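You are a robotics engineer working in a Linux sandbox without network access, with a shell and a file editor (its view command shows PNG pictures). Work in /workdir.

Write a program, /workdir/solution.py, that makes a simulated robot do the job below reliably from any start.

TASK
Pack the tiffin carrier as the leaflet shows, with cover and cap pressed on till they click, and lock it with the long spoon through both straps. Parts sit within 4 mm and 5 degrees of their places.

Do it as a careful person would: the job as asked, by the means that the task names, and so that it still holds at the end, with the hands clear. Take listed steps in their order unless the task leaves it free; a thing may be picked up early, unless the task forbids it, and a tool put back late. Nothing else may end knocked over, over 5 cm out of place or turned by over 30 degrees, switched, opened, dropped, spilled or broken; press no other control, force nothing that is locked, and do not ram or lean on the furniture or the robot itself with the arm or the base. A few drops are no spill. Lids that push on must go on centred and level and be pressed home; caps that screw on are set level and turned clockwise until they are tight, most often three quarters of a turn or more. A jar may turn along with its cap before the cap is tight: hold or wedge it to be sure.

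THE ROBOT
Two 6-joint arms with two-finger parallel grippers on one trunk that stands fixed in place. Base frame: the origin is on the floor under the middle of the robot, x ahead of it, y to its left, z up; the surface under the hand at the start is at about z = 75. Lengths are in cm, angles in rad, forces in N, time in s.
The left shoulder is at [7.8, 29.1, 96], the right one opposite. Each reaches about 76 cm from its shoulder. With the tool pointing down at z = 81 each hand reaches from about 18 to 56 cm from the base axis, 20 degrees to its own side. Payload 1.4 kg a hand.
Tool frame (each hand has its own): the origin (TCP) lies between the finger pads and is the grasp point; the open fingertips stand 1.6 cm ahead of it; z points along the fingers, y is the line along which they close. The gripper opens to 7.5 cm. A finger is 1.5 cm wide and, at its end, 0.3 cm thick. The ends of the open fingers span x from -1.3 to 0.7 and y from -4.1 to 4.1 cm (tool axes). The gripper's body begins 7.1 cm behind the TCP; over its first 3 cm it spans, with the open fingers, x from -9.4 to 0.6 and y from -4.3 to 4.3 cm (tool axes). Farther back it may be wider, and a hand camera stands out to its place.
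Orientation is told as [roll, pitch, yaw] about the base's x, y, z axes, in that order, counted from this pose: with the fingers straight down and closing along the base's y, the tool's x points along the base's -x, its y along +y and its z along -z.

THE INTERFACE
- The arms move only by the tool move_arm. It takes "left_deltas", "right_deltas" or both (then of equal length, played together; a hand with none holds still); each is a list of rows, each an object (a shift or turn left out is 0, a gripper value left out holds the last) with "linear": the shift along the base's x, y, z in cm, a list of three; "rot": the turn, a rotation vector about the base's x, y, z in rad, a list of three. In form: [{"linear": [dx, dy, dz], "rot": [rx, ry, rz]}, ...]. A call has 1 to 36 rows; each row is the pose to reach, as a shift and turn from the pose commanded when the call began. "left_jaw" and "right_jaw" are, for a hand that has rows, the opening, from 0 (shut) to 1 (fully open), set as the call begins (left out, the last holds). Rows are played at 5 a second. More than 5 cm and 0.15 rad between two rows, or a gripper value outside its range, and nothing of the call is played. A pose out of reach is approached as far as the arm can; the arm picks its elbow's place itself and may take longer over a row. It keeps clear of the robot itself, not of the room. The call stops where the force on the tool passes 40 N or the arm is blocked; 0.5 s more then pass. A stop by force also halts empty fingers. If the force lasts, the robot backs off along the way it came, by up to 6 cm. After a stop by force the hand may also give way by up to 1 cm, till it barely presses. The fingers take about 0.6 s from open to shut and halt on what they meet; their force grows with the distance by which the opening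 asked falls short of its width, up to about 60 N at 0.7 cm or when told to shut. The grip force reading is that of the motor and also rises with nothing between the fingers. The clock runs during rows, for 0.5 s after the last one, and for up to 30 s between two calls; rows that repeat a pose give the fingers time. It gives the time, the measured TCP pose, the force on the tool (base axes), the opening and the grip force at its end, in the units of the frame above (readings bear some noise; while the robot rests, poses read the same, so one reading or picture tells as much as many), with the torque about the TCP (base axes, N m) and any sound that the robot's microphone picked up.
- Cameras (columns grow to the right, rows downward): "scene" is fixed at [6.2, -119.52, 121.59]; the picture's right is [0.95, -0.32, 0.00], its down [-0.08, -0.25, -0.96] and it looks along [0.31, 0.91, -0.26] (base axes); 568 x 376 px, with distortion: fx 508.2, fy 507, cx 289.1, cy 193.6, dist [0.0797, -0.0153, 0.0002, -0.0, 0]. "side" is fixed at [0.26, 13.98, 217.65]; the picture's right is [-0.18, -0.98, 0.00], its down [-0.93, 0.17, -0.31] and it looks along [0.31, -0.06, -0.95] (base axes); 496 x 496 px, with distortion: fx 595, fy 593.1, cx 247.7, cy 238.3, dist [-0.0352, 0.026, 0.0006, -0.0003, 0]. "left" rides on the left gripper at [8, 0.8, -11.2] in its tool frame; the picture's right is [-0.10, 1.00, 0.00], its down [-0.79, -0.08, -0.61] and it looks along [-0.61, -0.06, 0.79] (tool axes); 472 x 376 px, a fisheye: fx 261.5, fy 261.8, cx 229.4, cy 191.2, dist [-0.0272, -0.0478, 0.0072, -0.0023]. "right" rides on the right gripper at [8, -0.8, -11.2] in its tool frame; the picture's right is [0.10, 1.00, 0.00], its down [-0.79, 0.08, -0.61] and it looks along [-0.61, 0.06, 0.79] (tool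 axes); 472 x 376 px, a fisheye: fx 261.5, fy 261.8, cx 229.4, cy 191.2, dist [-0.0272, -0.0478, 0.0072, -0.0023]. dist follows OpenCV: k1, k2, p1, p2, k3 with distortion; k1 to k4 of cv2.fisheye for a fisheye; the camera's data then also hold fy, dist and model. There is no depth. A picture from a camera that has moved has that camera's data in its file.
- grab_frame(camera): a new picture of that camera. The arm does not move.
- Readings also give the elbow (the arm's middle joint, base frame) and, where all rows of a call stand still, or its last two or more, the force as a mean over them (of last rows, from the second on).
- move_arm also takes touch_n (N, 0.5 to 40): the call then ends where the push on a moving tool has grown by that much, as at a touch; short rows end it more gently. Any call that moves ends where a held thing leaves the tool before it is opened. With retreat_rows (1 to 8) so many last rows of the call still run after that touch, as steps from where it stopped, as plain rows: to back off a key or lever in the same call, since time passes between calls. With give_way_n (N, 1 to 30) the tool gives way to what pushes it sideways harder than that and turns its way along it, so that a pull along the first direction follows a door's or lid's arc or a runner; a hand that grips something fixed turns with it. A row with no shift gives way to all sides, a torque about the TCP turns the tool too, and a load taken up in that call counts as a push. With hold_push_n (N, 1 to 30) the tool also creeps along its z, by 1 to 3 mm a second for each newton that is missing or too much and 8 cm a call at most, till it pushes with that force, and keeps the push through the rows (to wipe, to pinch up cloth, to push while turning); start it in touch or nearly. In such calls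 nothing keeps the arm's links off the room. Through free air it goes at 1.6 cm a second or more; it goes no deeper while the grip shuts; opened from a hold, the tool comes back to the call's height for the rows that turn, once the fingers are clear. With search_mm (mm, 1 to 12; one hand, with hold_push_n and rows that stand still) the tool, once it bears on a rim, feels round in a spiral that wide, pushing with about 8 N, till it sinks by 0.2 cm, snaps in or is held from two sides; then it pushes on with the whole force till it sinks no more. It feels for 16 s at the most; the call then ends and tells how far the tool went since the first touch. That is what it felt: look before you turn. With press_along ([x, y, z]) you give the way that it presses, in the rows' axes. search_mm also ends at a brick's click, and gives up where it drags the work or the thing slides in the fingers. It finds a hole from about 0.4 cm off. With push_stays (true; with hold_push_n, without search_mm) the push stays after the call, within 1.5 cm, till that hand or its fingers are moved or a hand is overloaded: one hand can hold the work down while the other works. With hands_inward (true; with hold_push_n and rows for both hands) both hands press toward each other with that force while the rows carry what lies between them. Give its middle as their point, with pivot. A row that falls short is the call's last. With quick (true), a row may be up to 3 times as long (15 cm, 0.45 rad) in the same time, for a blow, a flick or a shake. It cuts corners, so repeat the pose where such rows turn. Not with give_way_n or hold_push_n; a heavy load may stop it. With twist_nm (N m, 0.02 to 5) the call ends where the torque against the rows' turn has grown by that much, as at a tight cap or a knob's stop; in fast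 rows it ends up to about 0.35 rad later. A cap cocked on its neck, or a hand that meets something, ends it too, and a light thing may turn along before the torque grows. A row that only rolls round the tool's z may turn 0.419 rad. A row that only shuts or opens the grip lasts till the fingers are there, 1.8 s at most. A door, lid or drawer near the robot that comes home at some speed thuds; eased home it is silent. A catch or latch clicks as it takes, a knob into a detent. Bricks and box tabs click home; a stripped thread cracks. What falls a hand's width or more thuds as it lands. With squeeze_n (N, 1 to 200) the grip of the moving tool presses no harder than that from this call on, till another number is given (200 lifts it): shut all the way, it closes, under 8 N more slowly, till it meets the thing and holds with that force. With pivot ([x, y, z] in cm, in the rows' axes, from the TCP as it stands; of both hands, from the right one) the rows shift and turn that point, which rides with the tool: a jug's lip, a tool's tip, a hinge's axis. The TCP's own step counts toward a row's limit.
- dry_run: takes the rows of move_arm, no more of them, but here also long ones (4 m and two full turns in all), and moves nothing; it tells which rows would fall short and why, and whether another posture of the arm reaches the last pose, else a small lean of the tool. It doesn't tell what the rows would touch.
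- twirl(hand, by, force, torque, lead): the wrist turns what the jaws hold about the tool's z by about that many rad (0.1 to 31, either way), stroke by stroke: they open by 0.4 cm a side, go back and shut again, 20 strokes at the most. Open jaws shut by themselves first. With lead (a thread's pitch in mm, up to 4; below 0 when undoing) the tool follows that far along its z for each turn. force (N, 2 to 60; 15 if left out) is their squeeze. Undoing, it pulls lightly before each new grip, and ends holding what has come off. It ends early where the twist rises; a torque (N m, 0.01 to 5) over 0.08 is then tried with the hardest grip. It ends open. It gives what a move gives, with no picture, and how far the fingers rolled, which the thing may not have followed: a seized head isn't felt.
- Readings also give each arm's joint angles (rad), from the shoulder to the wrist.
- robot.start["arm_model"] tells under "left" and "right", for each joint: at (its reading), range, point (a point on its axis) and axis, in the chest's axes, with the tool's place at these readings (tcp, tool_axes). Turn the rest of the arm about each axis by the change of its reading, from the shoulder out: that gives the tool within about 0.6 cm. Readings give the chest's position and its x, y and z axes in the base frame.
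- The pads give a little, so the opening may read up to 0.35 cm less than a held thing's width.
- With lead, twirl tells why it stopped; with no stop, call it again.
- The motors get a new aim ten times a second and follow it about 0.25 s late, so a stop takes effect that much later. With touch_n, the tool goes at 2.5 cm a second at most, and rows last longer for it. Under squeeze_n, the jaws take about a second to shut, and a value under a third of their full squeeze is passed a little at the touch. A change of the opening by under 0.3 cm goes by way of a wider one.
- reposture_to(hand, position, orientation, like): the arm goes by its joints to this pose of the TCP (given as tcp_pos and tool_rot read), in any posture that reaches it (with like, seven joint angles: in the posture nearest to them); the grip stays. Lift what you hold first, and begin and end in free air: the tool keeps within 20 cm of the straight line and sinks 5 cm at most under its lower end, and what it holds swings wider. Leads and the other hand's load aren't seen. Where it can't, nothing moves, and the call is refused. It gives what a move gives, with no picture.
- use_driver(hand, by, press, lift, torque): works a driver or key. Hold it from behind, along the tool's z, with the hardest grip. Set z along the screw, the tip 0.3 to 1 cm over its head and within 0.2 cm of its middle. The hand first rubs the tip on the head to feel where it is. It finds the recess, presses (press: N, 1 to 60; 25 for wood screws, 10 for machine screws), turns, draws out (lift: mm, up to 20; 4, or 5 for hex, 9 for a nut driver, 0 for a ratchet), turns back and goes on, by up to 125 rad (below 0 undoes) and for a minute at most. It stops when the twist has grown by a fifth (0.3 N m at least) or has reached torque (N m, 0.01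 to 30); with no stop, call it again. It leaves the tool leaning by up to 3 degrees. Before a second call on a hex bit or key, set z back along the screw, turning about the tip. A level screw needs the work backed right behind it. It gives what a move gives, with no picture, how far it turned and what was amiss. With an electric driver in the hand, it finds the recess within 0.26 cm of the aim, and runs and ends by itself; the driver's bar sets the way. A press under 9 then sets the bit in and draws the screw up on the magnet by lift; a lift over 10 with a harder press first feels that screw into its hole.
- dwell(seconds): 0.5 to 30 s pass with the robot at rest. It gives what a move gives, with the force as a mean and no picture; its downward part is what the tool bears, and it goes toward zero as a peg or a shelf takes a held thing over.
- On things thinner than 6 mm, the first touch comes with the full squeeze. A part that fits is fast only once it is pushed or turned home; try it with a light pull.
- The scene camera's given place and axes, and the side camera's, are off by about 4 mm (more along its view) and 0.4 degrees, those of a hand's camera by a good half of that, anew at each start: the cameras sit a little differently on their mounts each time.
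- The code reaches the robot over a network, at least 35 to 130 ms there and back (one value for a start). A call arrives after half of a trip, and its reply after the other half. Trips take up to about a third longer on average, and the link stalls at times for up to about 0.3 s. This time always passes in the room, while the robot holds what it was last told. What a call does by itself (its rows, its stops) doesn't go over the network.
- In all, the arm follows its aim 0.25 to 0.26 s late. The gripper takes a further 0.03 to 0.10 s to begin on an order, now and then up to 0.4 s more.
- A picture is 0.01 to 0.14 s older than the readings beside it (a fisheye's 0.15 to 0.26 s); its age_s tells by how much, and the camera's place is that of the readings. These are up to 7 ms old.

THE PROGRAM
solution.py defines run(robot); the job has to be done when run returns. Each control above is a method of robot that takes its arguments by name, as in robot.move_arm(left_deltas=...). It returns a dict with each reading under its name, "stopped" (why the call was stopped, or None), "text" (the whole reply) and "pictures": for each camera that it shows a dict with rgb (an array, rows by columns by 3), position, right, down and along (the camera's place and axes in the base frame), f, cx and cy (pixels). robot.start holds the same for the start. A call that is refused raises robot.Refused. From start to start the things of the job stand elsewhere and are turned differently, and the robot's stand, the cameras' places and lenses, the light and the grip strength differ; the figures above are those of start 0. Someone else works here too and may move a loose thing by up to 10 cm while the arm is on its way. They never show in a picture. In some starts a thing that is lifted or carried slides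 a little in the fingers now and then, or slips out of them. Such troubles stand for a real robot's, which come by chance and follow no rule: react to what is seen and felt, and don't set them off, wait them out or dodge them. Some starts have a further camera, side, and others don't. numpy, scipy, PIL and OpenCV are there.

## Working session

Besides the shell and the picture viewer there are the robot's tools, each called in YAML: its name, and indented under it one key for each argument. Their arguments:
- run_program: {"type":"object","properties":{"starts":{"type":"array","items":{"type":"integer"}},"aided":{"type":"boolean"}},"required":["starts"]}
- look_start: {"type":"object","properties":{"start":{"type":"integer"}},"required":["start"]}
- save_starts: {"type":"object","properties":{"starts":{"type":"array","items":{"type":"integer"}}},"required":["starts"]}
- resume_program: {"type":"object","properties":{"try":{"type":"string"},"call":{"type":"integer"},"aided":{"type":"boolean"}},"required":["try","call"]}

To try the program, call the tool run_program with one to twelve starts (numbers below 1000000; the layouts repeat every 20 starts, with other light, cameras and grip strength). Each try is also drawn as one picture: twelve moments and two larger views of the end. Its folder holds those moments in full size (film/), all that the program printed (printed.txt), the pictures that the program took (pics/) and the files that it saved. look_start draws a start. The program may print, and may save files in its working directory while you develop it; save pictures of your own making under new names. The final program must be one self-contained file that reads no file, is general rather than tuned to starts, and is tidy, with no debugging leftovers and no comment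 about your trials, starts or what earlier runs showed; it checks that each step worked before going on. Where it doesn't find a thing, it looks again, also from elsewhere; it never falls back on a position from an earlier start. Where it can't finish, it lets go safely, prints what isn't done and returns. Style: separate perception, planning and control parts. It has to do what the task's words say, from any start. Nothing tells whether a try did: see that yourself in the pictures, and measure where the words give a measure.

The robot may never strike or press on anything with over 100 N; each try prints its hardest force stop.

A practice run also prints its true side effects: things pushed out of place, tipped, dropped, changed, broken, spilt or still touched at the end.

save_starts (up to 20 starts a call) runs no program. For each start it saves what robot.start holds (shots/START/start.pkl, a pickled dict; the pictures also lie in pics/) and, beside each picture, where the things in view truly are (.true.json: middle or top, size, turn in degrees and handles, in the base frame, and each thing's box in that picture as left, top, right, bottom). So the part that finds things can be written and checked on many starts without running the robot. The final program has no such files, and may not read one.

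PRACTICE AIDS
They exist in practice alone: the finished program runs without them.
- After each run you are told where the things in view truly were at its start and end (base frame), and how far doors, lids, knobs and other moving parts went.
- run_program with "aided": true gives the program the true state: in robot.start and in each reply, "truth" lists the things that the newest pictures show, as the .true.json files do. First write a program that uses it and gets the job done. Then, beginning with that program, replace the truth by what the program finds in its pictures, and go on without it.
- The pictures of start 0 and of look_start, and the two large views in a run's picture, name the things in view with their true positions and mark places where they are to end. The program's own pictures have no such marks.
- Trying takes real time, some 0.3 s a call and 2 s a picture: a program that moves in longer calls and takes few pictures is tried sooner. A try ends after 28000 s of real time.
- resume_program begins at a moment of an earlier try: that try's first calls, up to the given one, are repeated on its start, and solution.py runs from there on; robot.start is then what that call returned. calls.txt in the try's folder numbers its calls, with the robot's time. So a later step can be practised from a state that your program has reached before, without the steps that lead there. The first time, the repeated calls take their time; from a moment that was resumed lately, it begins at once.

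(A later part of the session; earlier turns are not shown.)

```bash
cd /workdir; ls; ls tmp | head -100; wc -l src/*; cat src/a_geometry.py src/b_shapes.py src/c_models.py
```

```text
pics
runs
shots
solution.py
src
start0
tmp
005_start0.jpg
006_start3.jpg
008_start20.jpg
D24.pkl
D27.pkl
D31.pkl
Ms.pkl
__pycache__
_all.py
a.jpg
b.jpg
base.py
build.sh
c.png
c1.py
c2.py
c3.py
cal.pkl
cal0.jpg
cal0.pkl
cal5.jpg
cal5.pkl
cal9.jpg
cal9.pkl
cam.py
d1.py
d2.py
d3.py
dev.py
devsol.sh
dr.py
dr2.py
dr3.py
e.py
e1.py
e2.py
e3.py
e4.py
e5.py
ed.py
f1.py
fr.py
frame.jpg
g1.py
gates.py
harness.py
k1.py
kin.py
l1.py
l2.py
lay.py
m_left0.jpg
m_left1.jpg
m_right0.jpg
m_right1.jpg
m_scene0.jpg
m_scene1.jpg
m_side0.jpg
m_side1.jpg
p1.py
p2.py
p3.py
p4.py
p5.py
p6.py
pfit.py
pv.py
q1.py
q2.py
q3.py
q4.py
q5.py
q6.py
r1.py
r2.py
r3.py
r4.py
r5.py
s1.py
s2.py
s3.py
s4.py
s5.py
s6.py
s7.py
selfc.pkl
show.py
src_027
src_030
src_034
t1.py
t2.py
t3.py
t4.py
t5.py
t6.py
tab.py
tin.jpg
v1.py
v2.py
   120 src/a_geometry.py
   182 src/b_shapes.py
   214 src/c_models.py
   203 src/d_fit.py
    93 src/e_kinematics.py
   275 src/f_world.py
   291 src/g_find.py
   134 src/h_grips.py
   466 src/i_plan.py
   140 src/k_arm.py
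   166 src/l_rig.py
   131 src/m_watch.py
   139 src/n_fitting.py
   163 src/o_handling.py
   115 src/p_job.py
  2832 total
import copy
import functools
import itertools
import re

import numpy as np
import cv2
from scipy.sparse import csr_matrix
from scipy.sparse.csgraph import dijkstra
from scipy.spatial import ConvexHull, KDTree
from scipy.spatial.transform import Rotation

# ======================================================================================
# Geometry: poses are 4x4 matrices, twists are (shift, turn) in the pose's own axes.
# ======================================================================================

X, Y, Z = np.eye(3)
TOOL_DOWN = np.diag([-1.0, 1.0, -1.0])


def unit(v):
    return v / (np.linalg.norm(v, axis=-1, keepdims=True) + 1e-12)


def skew(v):
    return np.array([[0, -v[2], v[1]], [v[2], 0, -v[0]], [-v[1], v[0], 0]])


def turn(w):
    angle = float(np.sqrt(np.dot(w, w)))
    if angle < 1e-12:
        return np.eye(3)
    k = skew(np.asarray(w) / angle)
    return np.eye(3) + np.sin(angle) * k + (1 - np.cos(angle)) * k @ k


def turn_of(R):
    v = 0.5 * np.array([R[2, 1] - R[1, 2], R[0, 2] - R[2, 0], R[1, 0] - R[0, 1]])
    sin, cos = float(np.sqrt(v @ v)), 0.5 * (np.trace(R) - 1)
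    if cos < -0.9:
        return Rotation.from_matrix(R).as_rotvec()
    return v if sin < 1e-9 else v * (np.arctan2(sin, cos) / sin)


def pose(position=(0, 0, 0), R=None):
    T = np.eye(4)
    T[:3, 3] = position
    if R is not None:
        T[:3, :3] = R
    return T


def poses_of(positions, turns):
    poses = np.zeros(turns.shape[:-2] + (4, 4))
    poses[..., :3, :3], poses[..., :3, 3], poses[..., 3, 3] = turns, positions, 1
    return poses


def upright(position, yaw):
    return pose(position, turn(Z * yaw))


def inverse(T):
    return pose(-T[:3, :3].T @ T[:3, 3], T[:3, :3].T)


def apply(T, points):
    return np.asarray(points, float) @ T[:3, :3].T + T[:3, 3]


def twisted(T, twist):
    return T @ pose(twist[:3], turn(twist[3:]))


def twist_between(A, B):
    D = inverse(A) @ B
    return np.concatenate([D[:3, 3], turn_of(D[:3, :3])])


def adjoint(T):
    R = T[:3, :3]
    A = np.zeros((6, 6))
    A[:3, :3] = A[3:, 3:] = R
    A[:3, 3:] = skew(T[:3, 3]) @ R
    return A


def shifted(T, shift):
    return pose(T[:3, 3] + shift, T[:3, :3])


def blend(A, B, s):
    w = turn_of(B[:3, :3] @ A[:3, :3].T)
    return pose(A[:3, 3] + s * (B[:3, 3] - A[:3, 3]), turn(s * w) @ A[:3, :3])


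def yaw_of(T):
    return float(np.arctan2(T[1, 0], T[0, 0]))


def tilt_of(T):
    return float(np.arccos(np.clip(T[2, 2], -1, 1)))


def wrap(angle, period=2 * np.pi):
    return (angle + period / 2) % period - period / 2


def tool_axes(yaw, lean=0.0, roll=0.0):
    """Fingers down, then leaning toward the heading 'yaw' about the closing line."""
    return turn(Z * yaw) @ turn(-Y * lean) @ turn(X * roll) @ TOOL_DOWN


def ring(radius, z, count):
    a = (np.arange(count) + 0.5) * (2 * np.pi / count)
    return np.stack([radius * np.cos(a), radius * np.sin(a), np.full(count, float(z))], -1)


def corners(xs, ys, zs):
    return np.stack(np.meshgrid(xs, ys, zs, indexing='ij'), -1).reshape(-1, 3).astype(float)


# ======================================================================================
# Perception 1: the shapes of the parts, as solids that hide and as edges that show.
# ======================================================================================

ANY, DARK, ORANGE, GREEN, BLUE, RED, YELLOW, WOOD = range(8)


BODY, EARS, REST = range(3)


class Wall:
    """Thin upright tube."""

    def __init__(self, radius, low, high):
        self.radius, self.low, self.high = radius, low, high

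    def hides(self, points, eye, margin):
        d = eye - points
        a = (d[:, :2] ** 2).sum(1) + 1e-12
        b = (points[:, :2] * d[:, :2]).sum(1)
        square = b * b - a * ((points[:, :2] ** 2).sum(1) - self.radius ** 2)
        root = np.sqrt(np.maximum(square, 0))
        hit = np.zeros(len(points), bool)
        for t in ((-b - root) / a, (-b + root) / a):
            z = points[:, 2] + t * d[:, 2]
            hit |= (square > 0) & (t > 0.004) & (t < 1) & (z > self.low) & (z < self.high + 2 * margin)
        return hit


class Disc:
    def __init__(self, radius, z):
        self.radius, self.z = radius, z

    def hides(self, points, eye, margin):
        d = eye - points
        t = (self.z - points[:, 2]) / (d[:, 2] + 1e-12)
        at = points[:, :2] + t[:, None] * d[:, :2]
        return (t > 0.004) & (t < 1) & ((at ** 2).sum(1) < self.radius ** 2)


class Block:
    """Convex solid."""

    def __init__(self, points):
        self.points = np.asarray(points, float)
        self.hull = ConvexHull(self.points)
        self.planes = np.unique(np.round(self.hull.equations, 6), axis=0)

    def hides(self, points, eye, margin):
        start = points @ self.planes[:, :3].T + self.planes[:, 3] - margin
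        slope = (eye - points) @ self.planes[:, :3].T + 1e-12
        t = -start / slope
        enter = np.maximum(np.where(slope < 0, t, 0).max(1), 0)
        leave = np.minimum(np.where(slope > 0, t, 1).min(1), 1)
        return enter < leave

    def edges(self):
        """Each sharp edge with the outward normals of its two faces."""
        hull = self.hull
        for i, simplex in enumerate(hull.simplices):
            for k, j in enumerate(hull.neighbors[i]):
                if j > i and hull.equations[i, :3] @ hull.equations[j, :3] < 0.995:
                    a, b = self.points[np.delete(simplex, k)]
                    yield a, b, hull.equations[i, :3], hull.equations[j, :3]


class Edges:
    """Points on edges, each with its direction, its outward side, colour, weight and group."""

    def __init__(self, points, along, outward, colour=ANY, weight=1.0, group=0):
        n = len(points)
        self.points = points
        self.along = np.broadcast_to(along, (n, 3))
        self.outward = np.broadcast_to(outward, (n, 3))
        self.colour, self.weight, self.group = (np.broadcast_to(v, n) for v in (colour, weight, group))

    def fields(self):
        return self.points, self.along, self.outward, self.colour, self.weight, self.group

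    def __getitem__(self, keep):
        return Edges(*(f[keep] for f in self.fields()))

    def __len__(self):
        return len(self.points)

    @staticmethod
    def join(parts):
        return Edges(*(np.concatenate(f) for f in zip(*(p.fields() for p in parts))))


def spaced(a, b, step, margin=0.12):
    a, b = np.asarray(a, float), np.asarray(b, float)
    length = np.linalg.norm(b - a)
    count = max(1, int(round(length / step)))
    inner = max(length - 2 * margin, 0.2 * length) / length
    s = 0.5 + ((np.arange(count) + 0.5) / count - 0.5) * inner
    return a + s[:, None] * (b - a)


def circle(radius, z, count, side=None, **style):
    """A round edge; with side 'near' or 'far', only the half that faces the eye or not."""
    out = ring(1, 0, count)
    edges = Edges(ring(radius, z, count), np.cross(Z, out), out, **style)
    if side is None:
        return lambda eye: edges
    sign = 1 if side == 'near' else -1
    return lambda eye: edges[sign * (out @ eye - radius) > 0.03 * np.linalg.norm(eye)]


def end(radius, z, up, count, crease=0.0, **style):
    """A cylinder's end that faces up (1) or down (-1): its half of the outline and, with some weight, the crease before it."""
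    far, near = (circle(radius, z, count, side, **style) for side in ('far', 'near'))
    creases = [circle(radius, z, count, 'near', weight=crease, group=REST)] * (crease > 0)
    return lambda eye: near(eye) if up * (eye[2] - z) < 0 else Edges.join([part(eye) for part in [far] + creases])


def from_above(outline):
    return lambda eye: outline(eye)[np.full(len(outline(eye)), unit(eye)[2] > 0.35)]


def wire(points, along, radius, **style):
    """Both outlines of a round wire."""
    def seen(eye):
        out = unit(np.cross(along, eye - points))
        return Edges.join([Edges(points + s * radius * out, along, s * out, **style) for s in (1, -1)])
    return seen


def hoop(radius, z, thickness, count, **style):
    return wire(ring(radius, z, count), np.cross(Z, ring(1, 0, count)), thickness, **style)


def flanks(radius, low, high, count, **style):
    """The two upright outlines of a cylinder."""
    def seen(eye):
        spread = np.arccos(min(1.0, radius / (np.hypot(eye[0], eye[1]) + 1e-9)))
        parts = []
        for a in np.arctan2(eye[1], eye[0]) + np.array([spread, -spread]):
            out = np.array([np.cos(a), np.sin(a), 0])
            points = radius * out + np.linspace(low, high, count)[:, None] * Z
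            parts.append(Edges(points, Z, out, **style))
        return Edges.join(parts)[np.full(2 * count, spread > 0.6)]
    return seen


def ellipsoid(centre, radii, count, **style):
    centre, radii = np.asarray(centre, float), np.asarray(radii, float)

    def seen(eye):
        e = (eye - centre) / radii
        u = unit(np.cross(e, X + 0.3 * Y))
        v = unit(np.cross(e, u))
        c = ring(1, 0, count)
        on = e / (e @ e) + np.sqrt(1 - 1 / (e @ e)) * (c[:, :1] * u + c[:, 1:2] * v)
        return Edges(centre + on * radii, unit((c[:, :1] * v - c[:, 1:2] * u) * radii), unit(on / radii), **style)
    return seen


def facets(edges, step, crease=0.4, keep=None, hole=False, weight=1.0, **style):
    """Edges between flat faces: outlines count fully, creases between two lit faces less."""
    rows = [(p, unit(b - a), n, m) for a, b, n, m in edges for p in spaced(a, b, step)]
    points, along, first, second = (np.array(c) for c in zip(*rows))
    if keep is not None:
        chosen = keep(points)
        points, along, first, second = points[chosen], along[chosen], first[chosen], second[chosen]

    def seen(eye):
        ray = unit(eye - points)
        f, g = (ray * first).sum(1), (ray * second).sum(1)
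        outline, fold = f * g < 0, np.minimum(f, g) > (0.3 if hole else 0.35)
        weights = weight * np.where(outline, 1.0, crease)
        return Edges(points, along, first + second, weight=weights, **style)[outline | (fold & (crease > 0))]
    return seen


def hole_edges(points, axis):
    """The two mouths of a square hole that runs along an axis."""
    for a, b, n, m in Block(points).edges():
        if abs(unit(b - a) @ axis) < 0.5:
            yield (a, b, n, -m) if abs(n @ axis) > 0.5 else (a, b, -n, m)


class Patch:
    """Points of one colour: log red/green, log green/blue and log light against white, each with its spread."""

    def __init__(self, points, shade, normals=Z):
        self.points, self.normals = points, np.broadcast_to(normals, points.shape)
        self.mean, self.spread = np.array(shade, np.float32)

    def facing(self, eye):
        return (unit(eye - self.points) * self.normals).sum(1) > 0.45

    def likeness(self, tones):
        return 1 / (1 + np.square((tones - self.mean) / self.spread).sum(-1) ** 2)


class Shape:
    """Outlines to fit, solids that hide, patches to recognise it by, and a flat sketch to search with."""

    def __init__(self, outlines, solids, patches=(), sketch=()):
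        self.outlines, self.solids, self.patches, self.sketch = outlines, solids, patches, sketch

    def hides(self, points, eye, margin=-0.02):
        hidden = np.zeros(len(points), bool)
        for solid in self.solids:
            hidden |= solid.hides(points, eye, margin)
        return hidden

    def edges(self, eye):
        edges = Edges.join([outline(eye) for outline in self.outlines])
        return edges[~self.hides(edges.points, eye)]


# Each part's origin is the middle of its underside, with x through its ears or straps.
TINS, BOARDS = ('dal', 'rice', 'bread'), ('board1', 'board2')
TABLE, BOARD, BOARD_HALF = 75.0, 0.8, np.array([16, 11.5])
TIN_RADIUS, TIN_HEIGHT, TIN_EARS = 4.77, 4.0, (2.83, 3.41)
LID_RADIUS, LID_EARS, LID_BAR = 4.8, (0.15, 0.7), 3.5
PLATE_RADIUS, PLATE, STRAP_FACES, STRAP_HALF, STRAP_TOP, SLOT = 5.0, 0.3, (5.49, 5.76), 0.86, 15.22, (13.42, 14.04)
COVER_RADIUS, COVER_HEIGHT, KNOB_RADIUS, KNOB_TOP = 4.45, 0.41, 0.87, 1.39
CAP_RADIUS, CAP_HEIGHT, POT_RADIUS, POT_HEIGHT, RING_TOP = 2.1, 0.95, 1.8, 2.55, 0.95
SPOON_REST, SPOON_TIP, BOWL, BOWL_RADII = 2.18, -8.95, np.array([6.8, 0, -0.2]), np.array([2.19, 1.51, 0.35])
SPOON_LYING = pose(Z * 0.37, turn(Y * -0.028))

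SHADES = {'dal': [(0.22, 0.85, -0.15), (0.14, 0.45, 0.6)], 'cream': [(0.01, 0.05, 0.03), (0.1, 0.11, 0.5)],
          'orange': [(0.52, 0.6, 0.05), (0.18, 0.32, 0.6)], 'knob': [(-0.38, 0.25, -0.45), (0.28, 0.22, 0.6)],
          'pickle': [(0.5, 0.22, -0.65), (0.36, 0.28, 0.9)], 'steel': [(0.01, 0.02, -0.15), (0.14, 0.16, 0.9)],
          'blue': [(-0.26, -0.36, -0.2), (0.18, 0.18, 0.7)], 'wood': [(0.17, 0.28, -0.1), (0.1, 0.12, 0.6)],
          'green': [(-0.17, 0.3, -0.85), (0.2, 0.28, 0.65)], 'yellow': [(0.12, 0.52, -0.33), (0.16, 0.36, 0.6)],
          'red': [(0.5, 0.22, -0.62), (0.33, 0.3, 0.65)], 'dim orange': [(0.52, 0.6, -0.4), (0.22, 0.38, 1.0)],
          'mirror': [(0.04, 0.08, -0.35), (0.2, 0.25, 1.1)]}


def dots(inner, outer, z):
    return np.vstack([ring(radius, z, 7 + 2 * i) for i, radius in enumerate(np.linspace(inner, outer, 3))])


def round_sketch(radius, z, count=24):
    return ring(radius, z, count), ring(1, 0, count)


def ears(low, high):
    outlines, solids = [], []
    for s in (1, -1):
        def box(x0, x1, y0, y1):
            return corners((s * x0, s * x1), (y0, y1), (low, high))
        style = dict(weight=0.7, group=EARS)
        outlines += [facets(Block(box(4.5, 6.17, -1.3, 1.3)).edges(), 0.22, keep=lambda p: np.abs(p[:, 0]) > 4.9, **style),
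                     facets(hole_edges(box(5.35, 5.89, -1, 1), Z), 0.22, crease=1.0, hole=True, **style)]
        solids += [Block(box(*span)) for span in ((4.6, 5.35, -1.3, 1.3), (5.88, 6.17, -1.3, 1.3),
                                                  (4.7, 6.17, 1, 1.3), (4.7, 6.17, -1.3, -1))]
    return outlines, solids


def tin_shape(colour, shade, filling):
    outlines, solids = ears(*TIN_EARS)
    outlines += [hoop(4.66, TIN_HEIGHT - 0.13, 0.14, 64, colour=DARK),
                 circle(TIN_RADIUS, 0.22, 56, 'near', colour=colour, weight=0.6, group=REST),
                 flanks(TIN_RADIUS, 0.5, 2.6, 5, colour=colour, weight=0.6, group=REST)]
    solids += [Wall(TIN_RADIUS - 0.12, 0.2, TIN_HEIGHT - 0.28), Disc(TIN_RADIUS - 0.15, 0.2)]
    return Shape(outlines, solids, filling + [wall_patch(TIN_RADIUS, (0.9, 1.9), shade)], round_sketch(4.66, TIN_HEIGHT - 0.13))


def lid_shape():
    outlines, solids = ears(*LID_EARS)
    rim = circle(LID_RADIUS, 0.45, 80, colour=BLUE)(Z)
    rim = rim[np.abs(rim.points[:, 1]) > 1.5]
    outlines += [lambda eye: rim, wire(spaced((0, -1.3, LID_BAR), (0, 1.3, LID_BAR), 0.3), Y, 0.39, group=EARS)]
    outlines += [wire(spaced((0, y, 1.5), (0, y, 2.4), 0.3), Z, 0.39, weight=0.4, group=REST) for y in (2.0, -2.0)]
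    solids += [Disc(LID_RADIUS - 0.05, 0.45), Disc(3.2, 0.85),
               Block(corners((-0.27, 0.27), (-2.2, 2.2), (LID_BAR - 0.27, LID_BAR + 0.27)))]
    return Shape(outlines, solids, [Patch(dots(2.6, 4.1, 0.9), SHADES['blue'])], round_sketch(LID_RADIUS, 0.45))


def frame_shape():
    top = circle(PLATE_RADIUS, PLATE, 72)(Z)
    top = top[np.abs(top.points[:, 1]) > 1.0]
    outlines = [lambda eye: top, circle(PLATE_RADIUS, 0, 72, 'near', weight=0.5)]
    solids = [Disc(PLATE_RADIUS - 0.05, PLATE)]
    for s in (1, -1):
        xs, ys = s * np.array(STRAP_FACES), (-STRAP_HALF, STRAP_HALF)
        tip = corners(xs, (-0.39, 0.39), (STRAP_TOP,))
        whole = Block(np.vstack([corners(xs, ys, (0, 14.45)), tip]))
        outlines += [facets(whole.edges(), 0.55, keep=lambda p: (p[:, 2] > 0.4) & (p[:, 2] < 13), group=REST),
                     facets(whole.edges(), 0.22, keep=lambda p: p[:, 2] >= 13, group=EARS),
                     facets(hole_edges(corners(xs, (-0.52, 0.52), SLOT), X), 0.22, crease=0.7, hole=True, group=EARS)]
        solids += [Block(corners(xs, ys, (0, SLOT[0]))), Block(np.vstack([corners(xs, ys, (SLOT[1], 14.45)), tip]))]
        solids += [Block(corners(xs, (t * 0.52, t * STRAP_HALF), (13, 14.3))) for t in (1, -1)]
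    return Shape(outlines, solids, [Patch(dots(1, 4, PLATE), SHADES['steel'])], round_sketch(PLATE_RADIUS, PLATE))


def can(radius, low, high, count, **style):
    return [end(radius, high, 1, count, **style), end(radius, low, -1, count, **style), flanks(radius, low + 0.25, high - 0.25, 3, **style)]


def wall_patch(radius, heights, shade):
    return Patch(np.vstack([ring(radius, z, 28) for z in heights]), SHADES[shade], np.tile(ring(1, 0, 28), (len(heights), 1)))


def cover_shape():
    outlines = can(KNOB_RADIUS, COVER_HEIGHT, KNOB_TOP, 24, colour=GREEN) + [circle(COVER_RADIUS, COVER_HEIGHT, 64, group=REST)]
    solids = [Disc(COVER_RADIUS - 0.05, COVER_HEIGHT - 0.02), Wall(KNOB_RADIUS - 0.05, 0, KNOB_TOP), Disc(KNOB_RADIUS - 0.05, KNOB_TOP - 0.02)]
    patches = [Patch(dots(0.1, 0.5, KNOB_TOP), SHADES['knob']), Patch(dots(2.2, 3.7, COVER_HEIGHT), SHADES['cream'])]
    return Shape(outlines, solids, patches, round_sketch(COVER_RADIUS, COVER_HEIGHT))


def cap_shape():
    outlines = [end(2.05, CAP_HEIGHT, 1, 48, 0.4, colour=ORANGE), end(2.09, 0, -1, 48, colour=ORANGE), flanks(2.09, 0.25, 0.75, 3, colour=ORANGE),
                circle(1.8, 0.01, 44, weight=0.7, group=EARS)]
    solids = [Wall(2.0, 0, CAP_HEIGHT), Disc(2.0, CAP_HEIGHT - 0.02)]
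    patches = [Patch(dots(0.4, 1.6, CAP_HEIGHT), SHADES['orange']), Patch(dots(0.4, 1.5, 0), SHADES['dim orange'], -Z),
               wall_patch(CAP_RADIUS, (0.5,), 'dim orange')]
    return Shape(outlines, solids, patches, round_sketch(CAP_RADIUS, 0.6))


def pot_shape():
    outlines = can(POT_RADIUS, 0, POT_HEIGHT - 0.07, 36, weight=0.5, group=REST) + [from_above(circle(1.65, POT_HEIGHT, 44, colour=RED))]
    solids = [Wall(POT_RADIUS - 0.05, 0, POT_HEIGHT - 0.1), Disc(1.6, 2.0), Disc(POT_RADIUS - 0.05, 0.02)]
    patches = [Patch(dots(0.3, 1.1, POT_HEIGHT), SHADES['pickle']), Patch(dots(0.3, 1.4, 0), SHADES['mirror'], -Z),
               wall_patch(POT_RADIUS, (0.7, 1.8), 'mirror')]
    return Shape(outlines, solids, patches, round_sketch(1.65, POT_HEIGHT))


def spoon_shape():
    def border(z, weight):
        parts = []
        for s in (1, -1):
            tip, shoulder, neck = np.array([(SPOON_TIP, s * 0.16, z), (-8.1, s * 0.375, z), (4.4, s * 0.375, z)])
            parts += [Edges(spaced(shoulder, neck, 0.45), X, s * Y, weight=weight),
                      Edges(spaced(tip, shoulder, 0.2), unit(shoulder - tip), s * Y, weight=weight, group=EARS),
                      Edges(tip[None] * (1, 0.3, 1), Y, -X, weight=weight, group=EARS)]
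        return Edges.join(parts)
    upper, lower = border(0.125, 1.0), border(-0.125, 0.3)
    outlines = [lambda eye: upper, lambda eye: lower[(unit(eye - lower.points) * lower.outward).sum(1) > 0.55],
                ellipsoid(BOWL + Z * 0.2, BOWL_RADII, 36, group=REST)]
    stem = Block(corners((-8.6, 4.8), (-0.3, 0.3), (-0.1, 0.1)))
    bowl = Block(np.vstack([ring(0.93, 0.57, 12), Z * 1.4, -Z * 0.9]) * BOWL_RADII + BOWL)
    patch = Patch(np.vstack([spaced((-8, 0, 0.15), (4, 0, 0.15), 1.0), ring(0.7, 0.35, 10) + BOWL]), SHADES['steel'])
    sides = np.vstack([spaced((-8.4, y, 0), (4.4, y, 0), 1.4) for y in (0.4, -0.4)])
    sketch = (np.vstack([sides, ring(1, 0, 14) * BOWL_RADII + BOWL]),
              np.vstack([np.tile(Y, (len(sides), 1)), unit(ring(1, 0, 14) / BOWL_RADII)]))
    return Shape(outlines, [stem, bowl], [patch], sketch)


def board_shape():
    (a, b), top = BOARD_HALF, BOARD
    slab = Block(corners((-a, a), (-b, b), (0, top)))
    patch = Patch(corners(np.linspace(1 - a, a - 1, 6), np.linspace(1 - b, b - 1, 5), (top,)), SHADES['wood'])
    long = np.vstack([spaced((-a, y, top), (a, y, top), 3.5) for y in (b, -b)])
    short = np.vstack([spaced((x, -b, top), (x, b, top), 3.5) for x in (a, -a)])
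    sketch = np.vstack([long, short]), np.vstack([np.tile(Y, (len(long), 1)), np.tile(X, (len(short), 1))])
    return Shape([facets(slab.edges(), 1.0, crease=0, colour=WOOD)], [slab], [patch], sketch)


SHAPES = {'frame': frame_shape(), 'lid': lid_shape(), 'cover': cover_shape(), 'cap': cap_shape(), 'pot': pot_shape(),
          'dal': tin_shape(GREEN, 'green', [Patch(dots(1, 3, 2.1), SHADES['dal'])]),
          'rice': tin_shape(YELLOW, 'yellow', [Patch(dots(1, 3.3, 2.1), SHADES['cream'])]),
          'bread': tin_shape(RED, 'red', [Patch(dots(0.4, 1.4, 0.4), SHADES['steel'])]),
          'spoon': spoon_shape(), 'board1': board_shape(), 'board2': board_shape()}
RADII = {'frame': PLATE_RADIUS, 'lid': LID_RADIUS, 'cover': COVER_RADIUS, 'cap': CAP_RADIUS, 'pot': POT_RADIUS,
         'spoon': BOWL_RADII[1], **{tin: TIN_RADIUS for tin in TINS}}
HEIGHTS = {'cap': CAP_HEIGHT, 'pot': POT_HEIGHT}
ROUND, ROLLING, EARED, PRESSED = ('cover', 'cap', 'pot'), ('cap', 'pot'), TINS + ('lid',), ('cover', 'cap')
ORDER = ('dal', 'cover', 'rice', 'bread', 'pot', 'cap', 'lid', 'spoon')
SEATS = {'cover': ('dal', (0, 0, 2.3)), 'pot': ('bread', (0, 0, 0.4)), 'cap': ('pot', (0, 0, 1.9)), 'spoon': ('frame', (1.47, 0, sum(SLOT) / 2)),
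         **{name: ('frame', (0, 0, 0.4 + level * TIN_HEIGHT)) for level, name in enumerate(EARED)}}


def seat_height(name):
    """How high over the frame's underside a part belongs."""
    return 0.0 if name == 'frame' else seat_height(SEATS[name][0]) + SEATS[name][1][2]


def overturn(name):
    """The change of pose that stands a cap or pot on its head in the same place."""
    return pose(Z * HEIGHTS[name], turn(X * np.pi))


def hand_solids(opening):
    """The gripper in its own axes: both fingers first, then the rail, the motor, the camera's rod and the camera."""
    return gripper_at(round(opening * 10) / 10)


@functools.lru_cache(None)
def gripper_at(opening):
    solids = []
    for s in (1, -1):
        def level(x, thickness, z):
            return corners((x, 0.7), (s * opening / 2, s * (opening / 2 + thickness)), (z,))
        solids += [Block(np.vstack([level(-0.5, 0.3, 1.6), level(-2.9, 0.9, -1.0)])),
                   Block(np.vstack([level(-2.9, 0.9, -1.0), level(-5.2, 1.8, -3.3), level(-9.4, 2.7, -5.4), level(-9.4, 2.7, -6.4)]))]
    return solids + [Block(corners((-9.5, 0.7), (-4.3, 4.3), (-8.9, -5.6))), Block(corners((-9, -1.6), (-2.9, 2.9), (-11, -8.9))),
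                     Block(corners((-7.3, -1.5), (-2.9, 2.9), (-26, -11))), Block(corners((-1.6, 6.5), (-1.2, 1.2), (-12.2, -10.8))),
                     Block(corners((6.2, 9.8), (-2.2, 2.2), (-12.9, -9.5)))]
```

```bash
cd /workdir; cat src/d_fit.py src/e_kinematics.py
```

```text
# ======================================================================================
# Perception 2: pictures, and fitting a shape's edges to a picture.
# ======================================================================================

def colour_levels(rgb):
    """How much each pixel is of each named colour; axis -1 follows ANY, DARK, ORANGE and so on."""
    log = np.log(np.maximum(rgb, 0) + 12.0)
    r, g, b = log[..., 0], log[..., 1], log[..., 2]
    return np.stack([0 * r, -(r + g) / 2, r - 0.6 * g - 0.4 * b, g - r, b - r, r - g, 1.6 * g - 0.6 * r - b, r - b], -1)


class Picture:
    def __init__(self, camera, data):
        self.camera = camera
        self.raw = np.asarray(data['rgb'], np.float32)
        self.rgb = cv2.GaussianBlur(self.raw, (0, 0), 0.55)
        self.smooth = cv2.GaussianBlur(self.raw, (0, 0), 1.0)
        self.focal = np.array([data['f'], data.get('fy', data['f'])], float)
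        self.centre = np.array([data['cx'], data['cy']], float)
        self.dist = np.concatenate([np.asarray(data.get('dist', []), float), np.zeros(5)])
        self.fisheye = data.get('model') == 'fisheye'
        u, _, v = np.linalg.svd(np.array([data['right'], data['down'], data['along']], float).T)
        self.given = pose(data['position'], u @ v)
        grain = np.linalg.norm(self.rgb[:, 2:] - self.rgb[:, :-2], axis=-1)[self.rgb[:, 1:-1].min(-1) > 40]
        self.noise = max(0.4, 0.3 * float(np.percentile(grain, 35))) if grain.size else 1.0
        logs = np.log(self.rgb[:230:3, ::3].reshape(-1, 3) + 12)
        pale = (np.ptp(logs, axis=1) < 0.3) & (logs.mean(1) > np.log(102)) & (logs.max(1) < np.log(262))
        self.white = np.median(logs[pale], 0) if pale.sum() > 200 else np.full(3, np.log(165), np.float32)

    def project(self, points):
        x, y, z = points[..., 0], points[..., 1], points[..., 2]
        k = self.dist
        if self.fisheye:
            r = np.hypot(x, y) + 1e-9
            angle = np.minimum(np.arctan2(r, z), 1.25)
            t = angle * angle
            scale = angle * (1 + t * (k[0] + t * (k[1] + t * (k[2] + t * k[3])))) / r
            a, b = x * scale, y * scale
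        else:
            z = np.maximum(z, 1e-3)
            a, b = np.clip(x / z, -1.2, 1.2), np.clip(y / z, -1.2, 1.2)
            t = a * a + b * b
            scale = 1 + t * (k[0] + t * (k[1] + t * k[4]))
            a, b = (a * scale + 2 * k[2] * a * b + k[3] * (t + 2 * a * a),
                    b * scale + k[2] * (t + 2 * b * b) + 2 * k[3] * a * b)
        return np.stack([a, b], -1) * self.focal + self.centre

    def holds(self, pixels, margin=4):
        height, width = self.rgb.shape[:2]
        inside = (pixels > margin).all(-1) & (pixels[..., 0] < width - 1 - margin) & (pixels[..., 1] < height - 1 - margin)
        if self.fisheye:
            inside &= np.linalg.norm((pixels - self.centre) / self.focal, axis=-1) < 0.915 - margin / self.focal[0]
        return inside

    def sample(self, pixels, image=None):
        image = self.rgb if image is None else image
        flat = np.ascontiguousarray(pixels.reshape(pixels.shape[0], -1, 2), np.float32)
        values = cv2.remap(image, flat, None, cv2.INTER_CUBIC, borderMode=cv2.BORDER_REPLICATE)
        return values.reshape(pixels.shape[:-1] + image.shape[2:])

    def tones(self, rgb):
        log = np.log(np.maximum(rgb, 0) + 12) - self.white
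        return np.stack([log[..., 0] - log[..., 1], log[..., 1] - log[..., 2], log.max(-1)], -1)

    def likeness(self, shape, relative, hidden):
        """How well the colours agree with the shape's, in its least agreeing patch that is in sight."""
        eye, likeness = inverse(relative)[:3, 3], 1.0
        for patch in shape.patches:
            at = apply(relative, patch.points)
            pixels = self.project(at)
            seen = patch.facing(eye) & self.holds(pixels) & ~shape.hides(patch.points, eye) & ~hidden(at)
            if seen.sum() >= 6:
                likeness = min(likeness, float(patch.likeness(self.tones(self.sample(pixels[seen][None]))).mean()))
        return likeness


class Scan:
    """The edges that a picture shows across each edge point of a shape, within some pixels (coarser ones close by)."""
    STEP, KEPT, CLUTTER, FINEST = 0.5, 5, 0.12, 17.0

    def __init__(self, picture, edges, relative, reach):
        at = apply(relative, edges.points)
        pixels = picture.project(at)
        slope = np.stack([(picture.project(at + 0.01 * axis) - pixels) / 0.01 for axis in relative[:3, :3].T], -1)
        tangent = np.einsum('nij,nj->ni', slope, edges.along)
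        scale = np.linalg.norm(slope, axis=(1, 2)) / np.sqrt(2)
        usable = picture.holds(pixels) & (np.linalg.norm(tangent, axis=1) > 0.22 * scale)
        self.edges, self.pixels, slope = edges[usable], pixels[usable], slope[usable]
        self.count = len(self.edges)
        if self.count < 6:
            self.count = 0
            return
        tangent = unit(tangent[usable])
        normal = tangent[:, ::-1] * (1, -1)
        pull = np.einsum('nij,ni->nj', slope, normal)
        side = np.where((pull * self.edges.outward).sum(1) < 0, -1.0, 1.0)[:, None]
        coarse = np.maximum(scale[usable] / self.FINEST, 1)[:, None]
        self.normal, pull = normal * side * coarse, pull * side / coarse
        self.jacobian = np.hstack([pull, np.cross(self.edges.points, pull)])
        self.weight = self.edges.weight * min(1.0, float(np.median(scale[usable])) / 9.0)
        self._find(picture, tangent, reach)

    def _find(self, picture, tangent, reach):
        offsets = np.arange(-reach - 2.5, reach + 2.6, self.STEP)
        lines = self.pixels[:, None] + offsets[None, :, None] * self.normal[:, None]
        profile = sum(picture.sample(lines + t * tangent[:, None]) for t in (-1.3, 0, 1.3)) / 3
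        size = np.linalg.norm(profile[:, 5:-3] - profile[:, 3:-5], axis=-1)
        levels = np.take_along_axis(colour_levels(profile), self.edges.colour[:, None, None], -1)[..., 0]
        drop = levels[:, 1:-7] - levels[:, 7:-1]
        fitting = np.where(self.edges.colour[:, None] == ANY, 1.0, np.clip(drop / 0.12, 0, 1))
        left, middle, right = size[:, :-2], size[:, 1:-1], size[:, 2:]
        ratio = (middle / (2.2 * picture.noise)) ** 3
        contrast = middle / (profile[:, 5:-5].mean(-1) + 25)
        strength = ratio / (1 + ratio) * contrast / (contrast + 0.05) * fitting[:, 1:-1]
        strength = np.where((middle >= left) & (middle > right), strength, 0)
        place = offsets[5:-5] + self.STEP * 0.5 * (left - right) / np.minimum(left - 2 * middle + right, -1e-6)
        best = np.argsort(-strength, axis=1)[:, :max(self.KEPT, int(reach * 0.6))]
        self.strength = np.take_along_axis(strength, best, 1)
        self.place = np.where(self.strength > 0, np.take_along_axis(place, best, 1), 99.0)

    def match(self, shifts, width):
        """For shifts (..., points): the support that each found edge gives each point."""
        return self.strength * np.exp(-0.5 * ((shifts[..., None] - self.place) / width) ** 2)

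    def score(self, support):
        return (np.log1p(support.sum(-1) / self.CLUTTER) * self.weight).sum(-1)

    def climb(self, twists, mean, stiffness, widths):
        """Moves each trial twist uphill; returns the twists, their scores and their information."""
        for width in widths:
            support = self.match(twists @ self.jacobian.T, width)
            total = support.sum(-1)
            target = (support * self.place).sum(-1) / (total + 1e-12)
            trust = TRUST * self.weight * total / (total + self.CLUTTER) / width ** 2
            information = (self.jacobian.T * trust[:, None]) @ self.jacobian
            force = (trust * target) @ self.jacobian + stiffness @ mean
            twists = np.linalg.solve(information + stiffness, force[..., None])[..., 0]
        off = twists - mean
        scores = TRUST * self.score(self.match(twists @ self.jacobian.T, widths[-1])) - 0.5 * ((off @ stiffness) * off).sum(1)
        return twists, scores, information

    def promising(self, mean, spread, reach, rng, count):
        """The best of many twists drawn from the prior."""
        draws = rng.standard_normal((2500, 6)) * rng.uniform(0.4, 1.3, (2500, 1))
        twists = mean + draws @ np.linalg.cholesky(spread + 1e-12 * np.eye(6)).T
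        grid = np.arange(-reach - 4, reach + 4.1, self.STEP)
        table = np.log1p(self.match(grid[:, None] + np.zeros(self.count), 1.0 + reach / 16).sum(-1) / self.CLUTTER) * self.weight
        index = np.clip(np.rint((twists @ self.jacobian.T - grid[0]) / self.STEP), 0, len(grid) - 1).astype(int)
        scores = TRUST * table[index, np.arange(self.count)].sum(1) - 0.25 * (draws ** 2).sum(1)
        return np.vstack([mean, twists[np.argsort(-scores)[:count]]])


TRUST = 0.5


class Fit:
    """A shape's pose in a camera's axes, what the picture tells of it, and how well its edges agree."""

    def __init__(self, relative, information, scan, twist, score):
        self.relative, self.information, self.scan, self.score = relative, information, scan, score
        self.hits = np.minimum(scan.match(scan.jacobian @ twist, 0.75).max(-1) / 0.55, 1)
        self.count = scan.count

    def share(self, group=None):
        chosen = np.ones(self.count, bool) if group is None else self.scan.edges.group == group
        weight = self.scan.edges.weight[chosen]
        return float((self.hits[chosen] * weight).sum() / (weight.sum() + 2.0))


def fit_shape(picture, shape, expected, spread, hidden=None):
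    """Finds the shape near its expected pose; spread is the covariance of a twist of that pose."""
    def scan_at(relative, reach):
        edges = shape.edges(inverse(relative)[:3, 3])
        if hidden is not None:
            edges = edges[~hidden(apply(relative, edges.points))]
        return Scan(picture, edges, relative, reach)

    stiffness = np.linalg.inv(spread + 1e-10 * np.eye(6))
    scan = scan_at(expected, 3)
    if not scan.count:
        return None
    sway = np.sqrt(((scan.jacobian @ spread) * scan.jacobian).sum(1))
    reach = int(np.clip(2.8 * np.percentile(sway, 85) + 2, 3, 26))
    rng = np.random.default_rng(0)
    relative = expected
    for reach, count in ([(reach, 24), (6, 8)] if reach > 8 else [(reach, 12)]) + [(3, 0)]:
        scan = scan_at(relative, reach)
        if not scan.count:
            return None
        mean = twist_between(relative, expected)
        if count == 0:
            trials, widths = np.zeros((1, 6)), (0.8, 0.6, 0.5, 0.5, 0.5)
        elif relative is expected:
            trials, widths = scan.promising(mean, spread, reach, rng, count), (2.2, 1.8, 1.4, 1.1, 0.9, 0.7, 0.7)[reach < 6:]
        else:
            near = np.linalg.inv(stiffness + scan.jacobian.T @ scan.jacobian / (scan.count * 1.5))
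            trials, widths = scan.promising(np.zeros(6), near, reach, rng, count), (1.4, 1.1, 0.9, 0.7, 0.7)
        twists, scores, information = scan.climb(trials, mean, stiffness, widths)
        best = int(np.argmax(scores))
        relative = twisted(relative, twists[best])
    return Fit(relative, information[best], scan, twists[best], float(scores[best]))


# ======================================================================================
# The arm's joints: heading, three pitches, the wrist's swing and its roll.
# ======================================================================================

def about(axis, angles):
    """Turns about the x, y or z axis (0, 1, 2) for an array of angles."""
    i, j = (axis + 1) % 3, (axis + 2) % 3
    R = np.zeros(np.shape(angles) + (3, 3))
    R[..., axis, axis] = 1
    R[..., i, i] = R[..., j, j] = np.cos(angles)
    R[..., j, i] = np.sin(angles)
    R[..., i, j] = -R[..., j, i]
    return R


class Kinematics:
    AXES = (2, 1, 1, 1, 0, 2)
    LINK_MASSES = (0.0, 1.5, 1.0, 0.45, 0.4, 0.7)
    BALLS = np.array([(10.2, 0, -11.6, 0.4)] + [(x, side * y, z, radius) for side in (1, -1)
                                                for x, y, z, radius in ((-1.2, 3, -2, 1.8), (-1, 5.3, -7, 1.1), (-6.5, 6, -7.6, 2))])

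    def __init__(self, start, hand):
        model, chest = start['arm_model'][hand], np.array(start['chest position'], float)
        used = [i for i, axis in enumerate(model['axis']) if np.linalg.norm(axis) > 0.5]
        points, axes = np.array(model['point'])[used] + chest, unit(np.array(model['axis'])[used])
        tool = pose(np.array(model['tcp']) + chest, Rotation.from_matrix(np.array(model['tool_axes']).T).as_matrix())
        wrist = points[5] + axes[5] * ((points[4] - points[5]) @ axes[5])
        self.base = np.array([points[0, 0], points[0, 1], points[1, 2]])
        self.links = [np.linalg.norm(points[1] - self.base) * X]
        self.links += [np.linalg.norm(b - a) * Z for a, b in ((points[1], points[2]), (points[2], points[3]), (points[3], wrist))]
        self.links += [0 * Z, -apply(inverse(tool), wrist) * (1, 0, 1)]
        joints = self.solve(tool)
        sense = np.sign((self.chain(joints)[2] * axes).sum(1))
        spare = np.array(model['range'])[used] - np.array(model['at'])[used, None]
        self.limits = np.sort(joints[:, None] + sense[:, None] * spare, axis=1)

    def chain(self, joints):
        """The tool's pose, and the place and axis of each joint."""
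        joints = np.asarray(joints, float)
        R, at = np.eye(3), self.base + np.zeros(joints.shape[:-1] + (3,))
        points, axes = [], []
        for i, axis in enumerate(self.AXES):
            R = R @ about(axis, joints[..., i])
            points.append(at)
            axes.append(R[..., axis])
            at = at + R @ self.links[i]
        return poses_of(at, R), np.stack(points, -2), np.stack(axes, -2)

    def tool(self, joints):
        return self.chain(joints)[0]

    def solve(self, tool):
        """The joints for tool poses; out of reach the elbow's angle is below zero."""
        R = tool[..., :3, :3]
        wrist = tool[..., :3, 3] - R @ self.links[5] - self.base
        heading = np.arctan2(wrist[..., 1], wrist[..., 0])
        M = about(2, -heading) @ R
        pitch = np.arctan2(M[..., 0, 2], M[..., 2, 2]) % (2 * np.pi)
        upper, fore, short = (self.links[i][2] for i in (1, 2, 3))
        out = np.hypot(wrist[..., 0], wrist[..., 1]) - self.links[0][0] - short * np.sin(pitch)
        up = wrist[..., 2] - short * np.cos(pitch)
        cos = (out ** 2 + up ** 2 - upper ** 2 - fore ** 2) / (2 * upper * fore)
        elbow = np.where(cos > 1, 1 - cos, np.arccos(np.clip(cos, -1, 1)))
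        shoulder = np.arctan2(out, up) - np.arctan2(fore * np.sin(elbow), upper + fore * np.cos(elbow))
        return np.stack([heading, shoulder, elbow, pitch - shoulder - elbow,
                         -np.arcsin(np.clip(M[..., 1, 2], -1, 1)), np.arctan2(M[..., 1, 0], M[..., 1, 1])], -1)

    def room(self, joints):
        """How far the nearest joint is from its limit; a nearly straight elbow counts as one."""
        spare = np.minimum(joints - self.limits[:, 0], self.limits[:, 1] - joints).min(-1)
        return np.minimum(spare, 0.6 * (joints[..., 2] - 0.25))

    def body_gap(self, tools):
        """How far the gripper and its camera stay from the shoulders and from the platform under them."""
        x, y, z = np.moveaxis(tools[..., :3, :3] @ self.BALLS[:, :3].T + tools[..., :3, 3:], -2, 0)
        shoulders = np.maximum(np.hypot(x - self.base[0], np.abs(y) - abs(self.base[1])) - 6, z - self.base[2] - 5.8)
        platform = np.maximum(x - self.base[0] - 10.3, z - self.base[2] + 9.3)
        return (np.minimum(shoulders, platform) - self.BALLS[:, 3]).min(-1)

    def jacobian(self, joints):
        """The tool's twist for each joint."""
        tool, points, axes = self.chain(joints)
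        R = tool[:3, :3]
        return np.vstack([(np.cross(axes, tool[:3, 3] - points) @ R).T, (axes @ R).T])

    def weight_torques(self, joints, load):
        """Roughly what the links and a load (kg) at the tool put on each joint, in N m."""
        tool, points, axes = self.chain(joints)
        centres = np.vstack([(points[:5] + points[1:]) / 2, apply(tool, (-4.2, 0, -9.5)), tool[:3, 3]])
        masses = np.append(self.LINK_MASSES, load)
        return np.array([-0.0981 * axes[j] @ np.cross(masses[j:] @ (centres[j:] - points[j]), Z) for j in range(6)])
```

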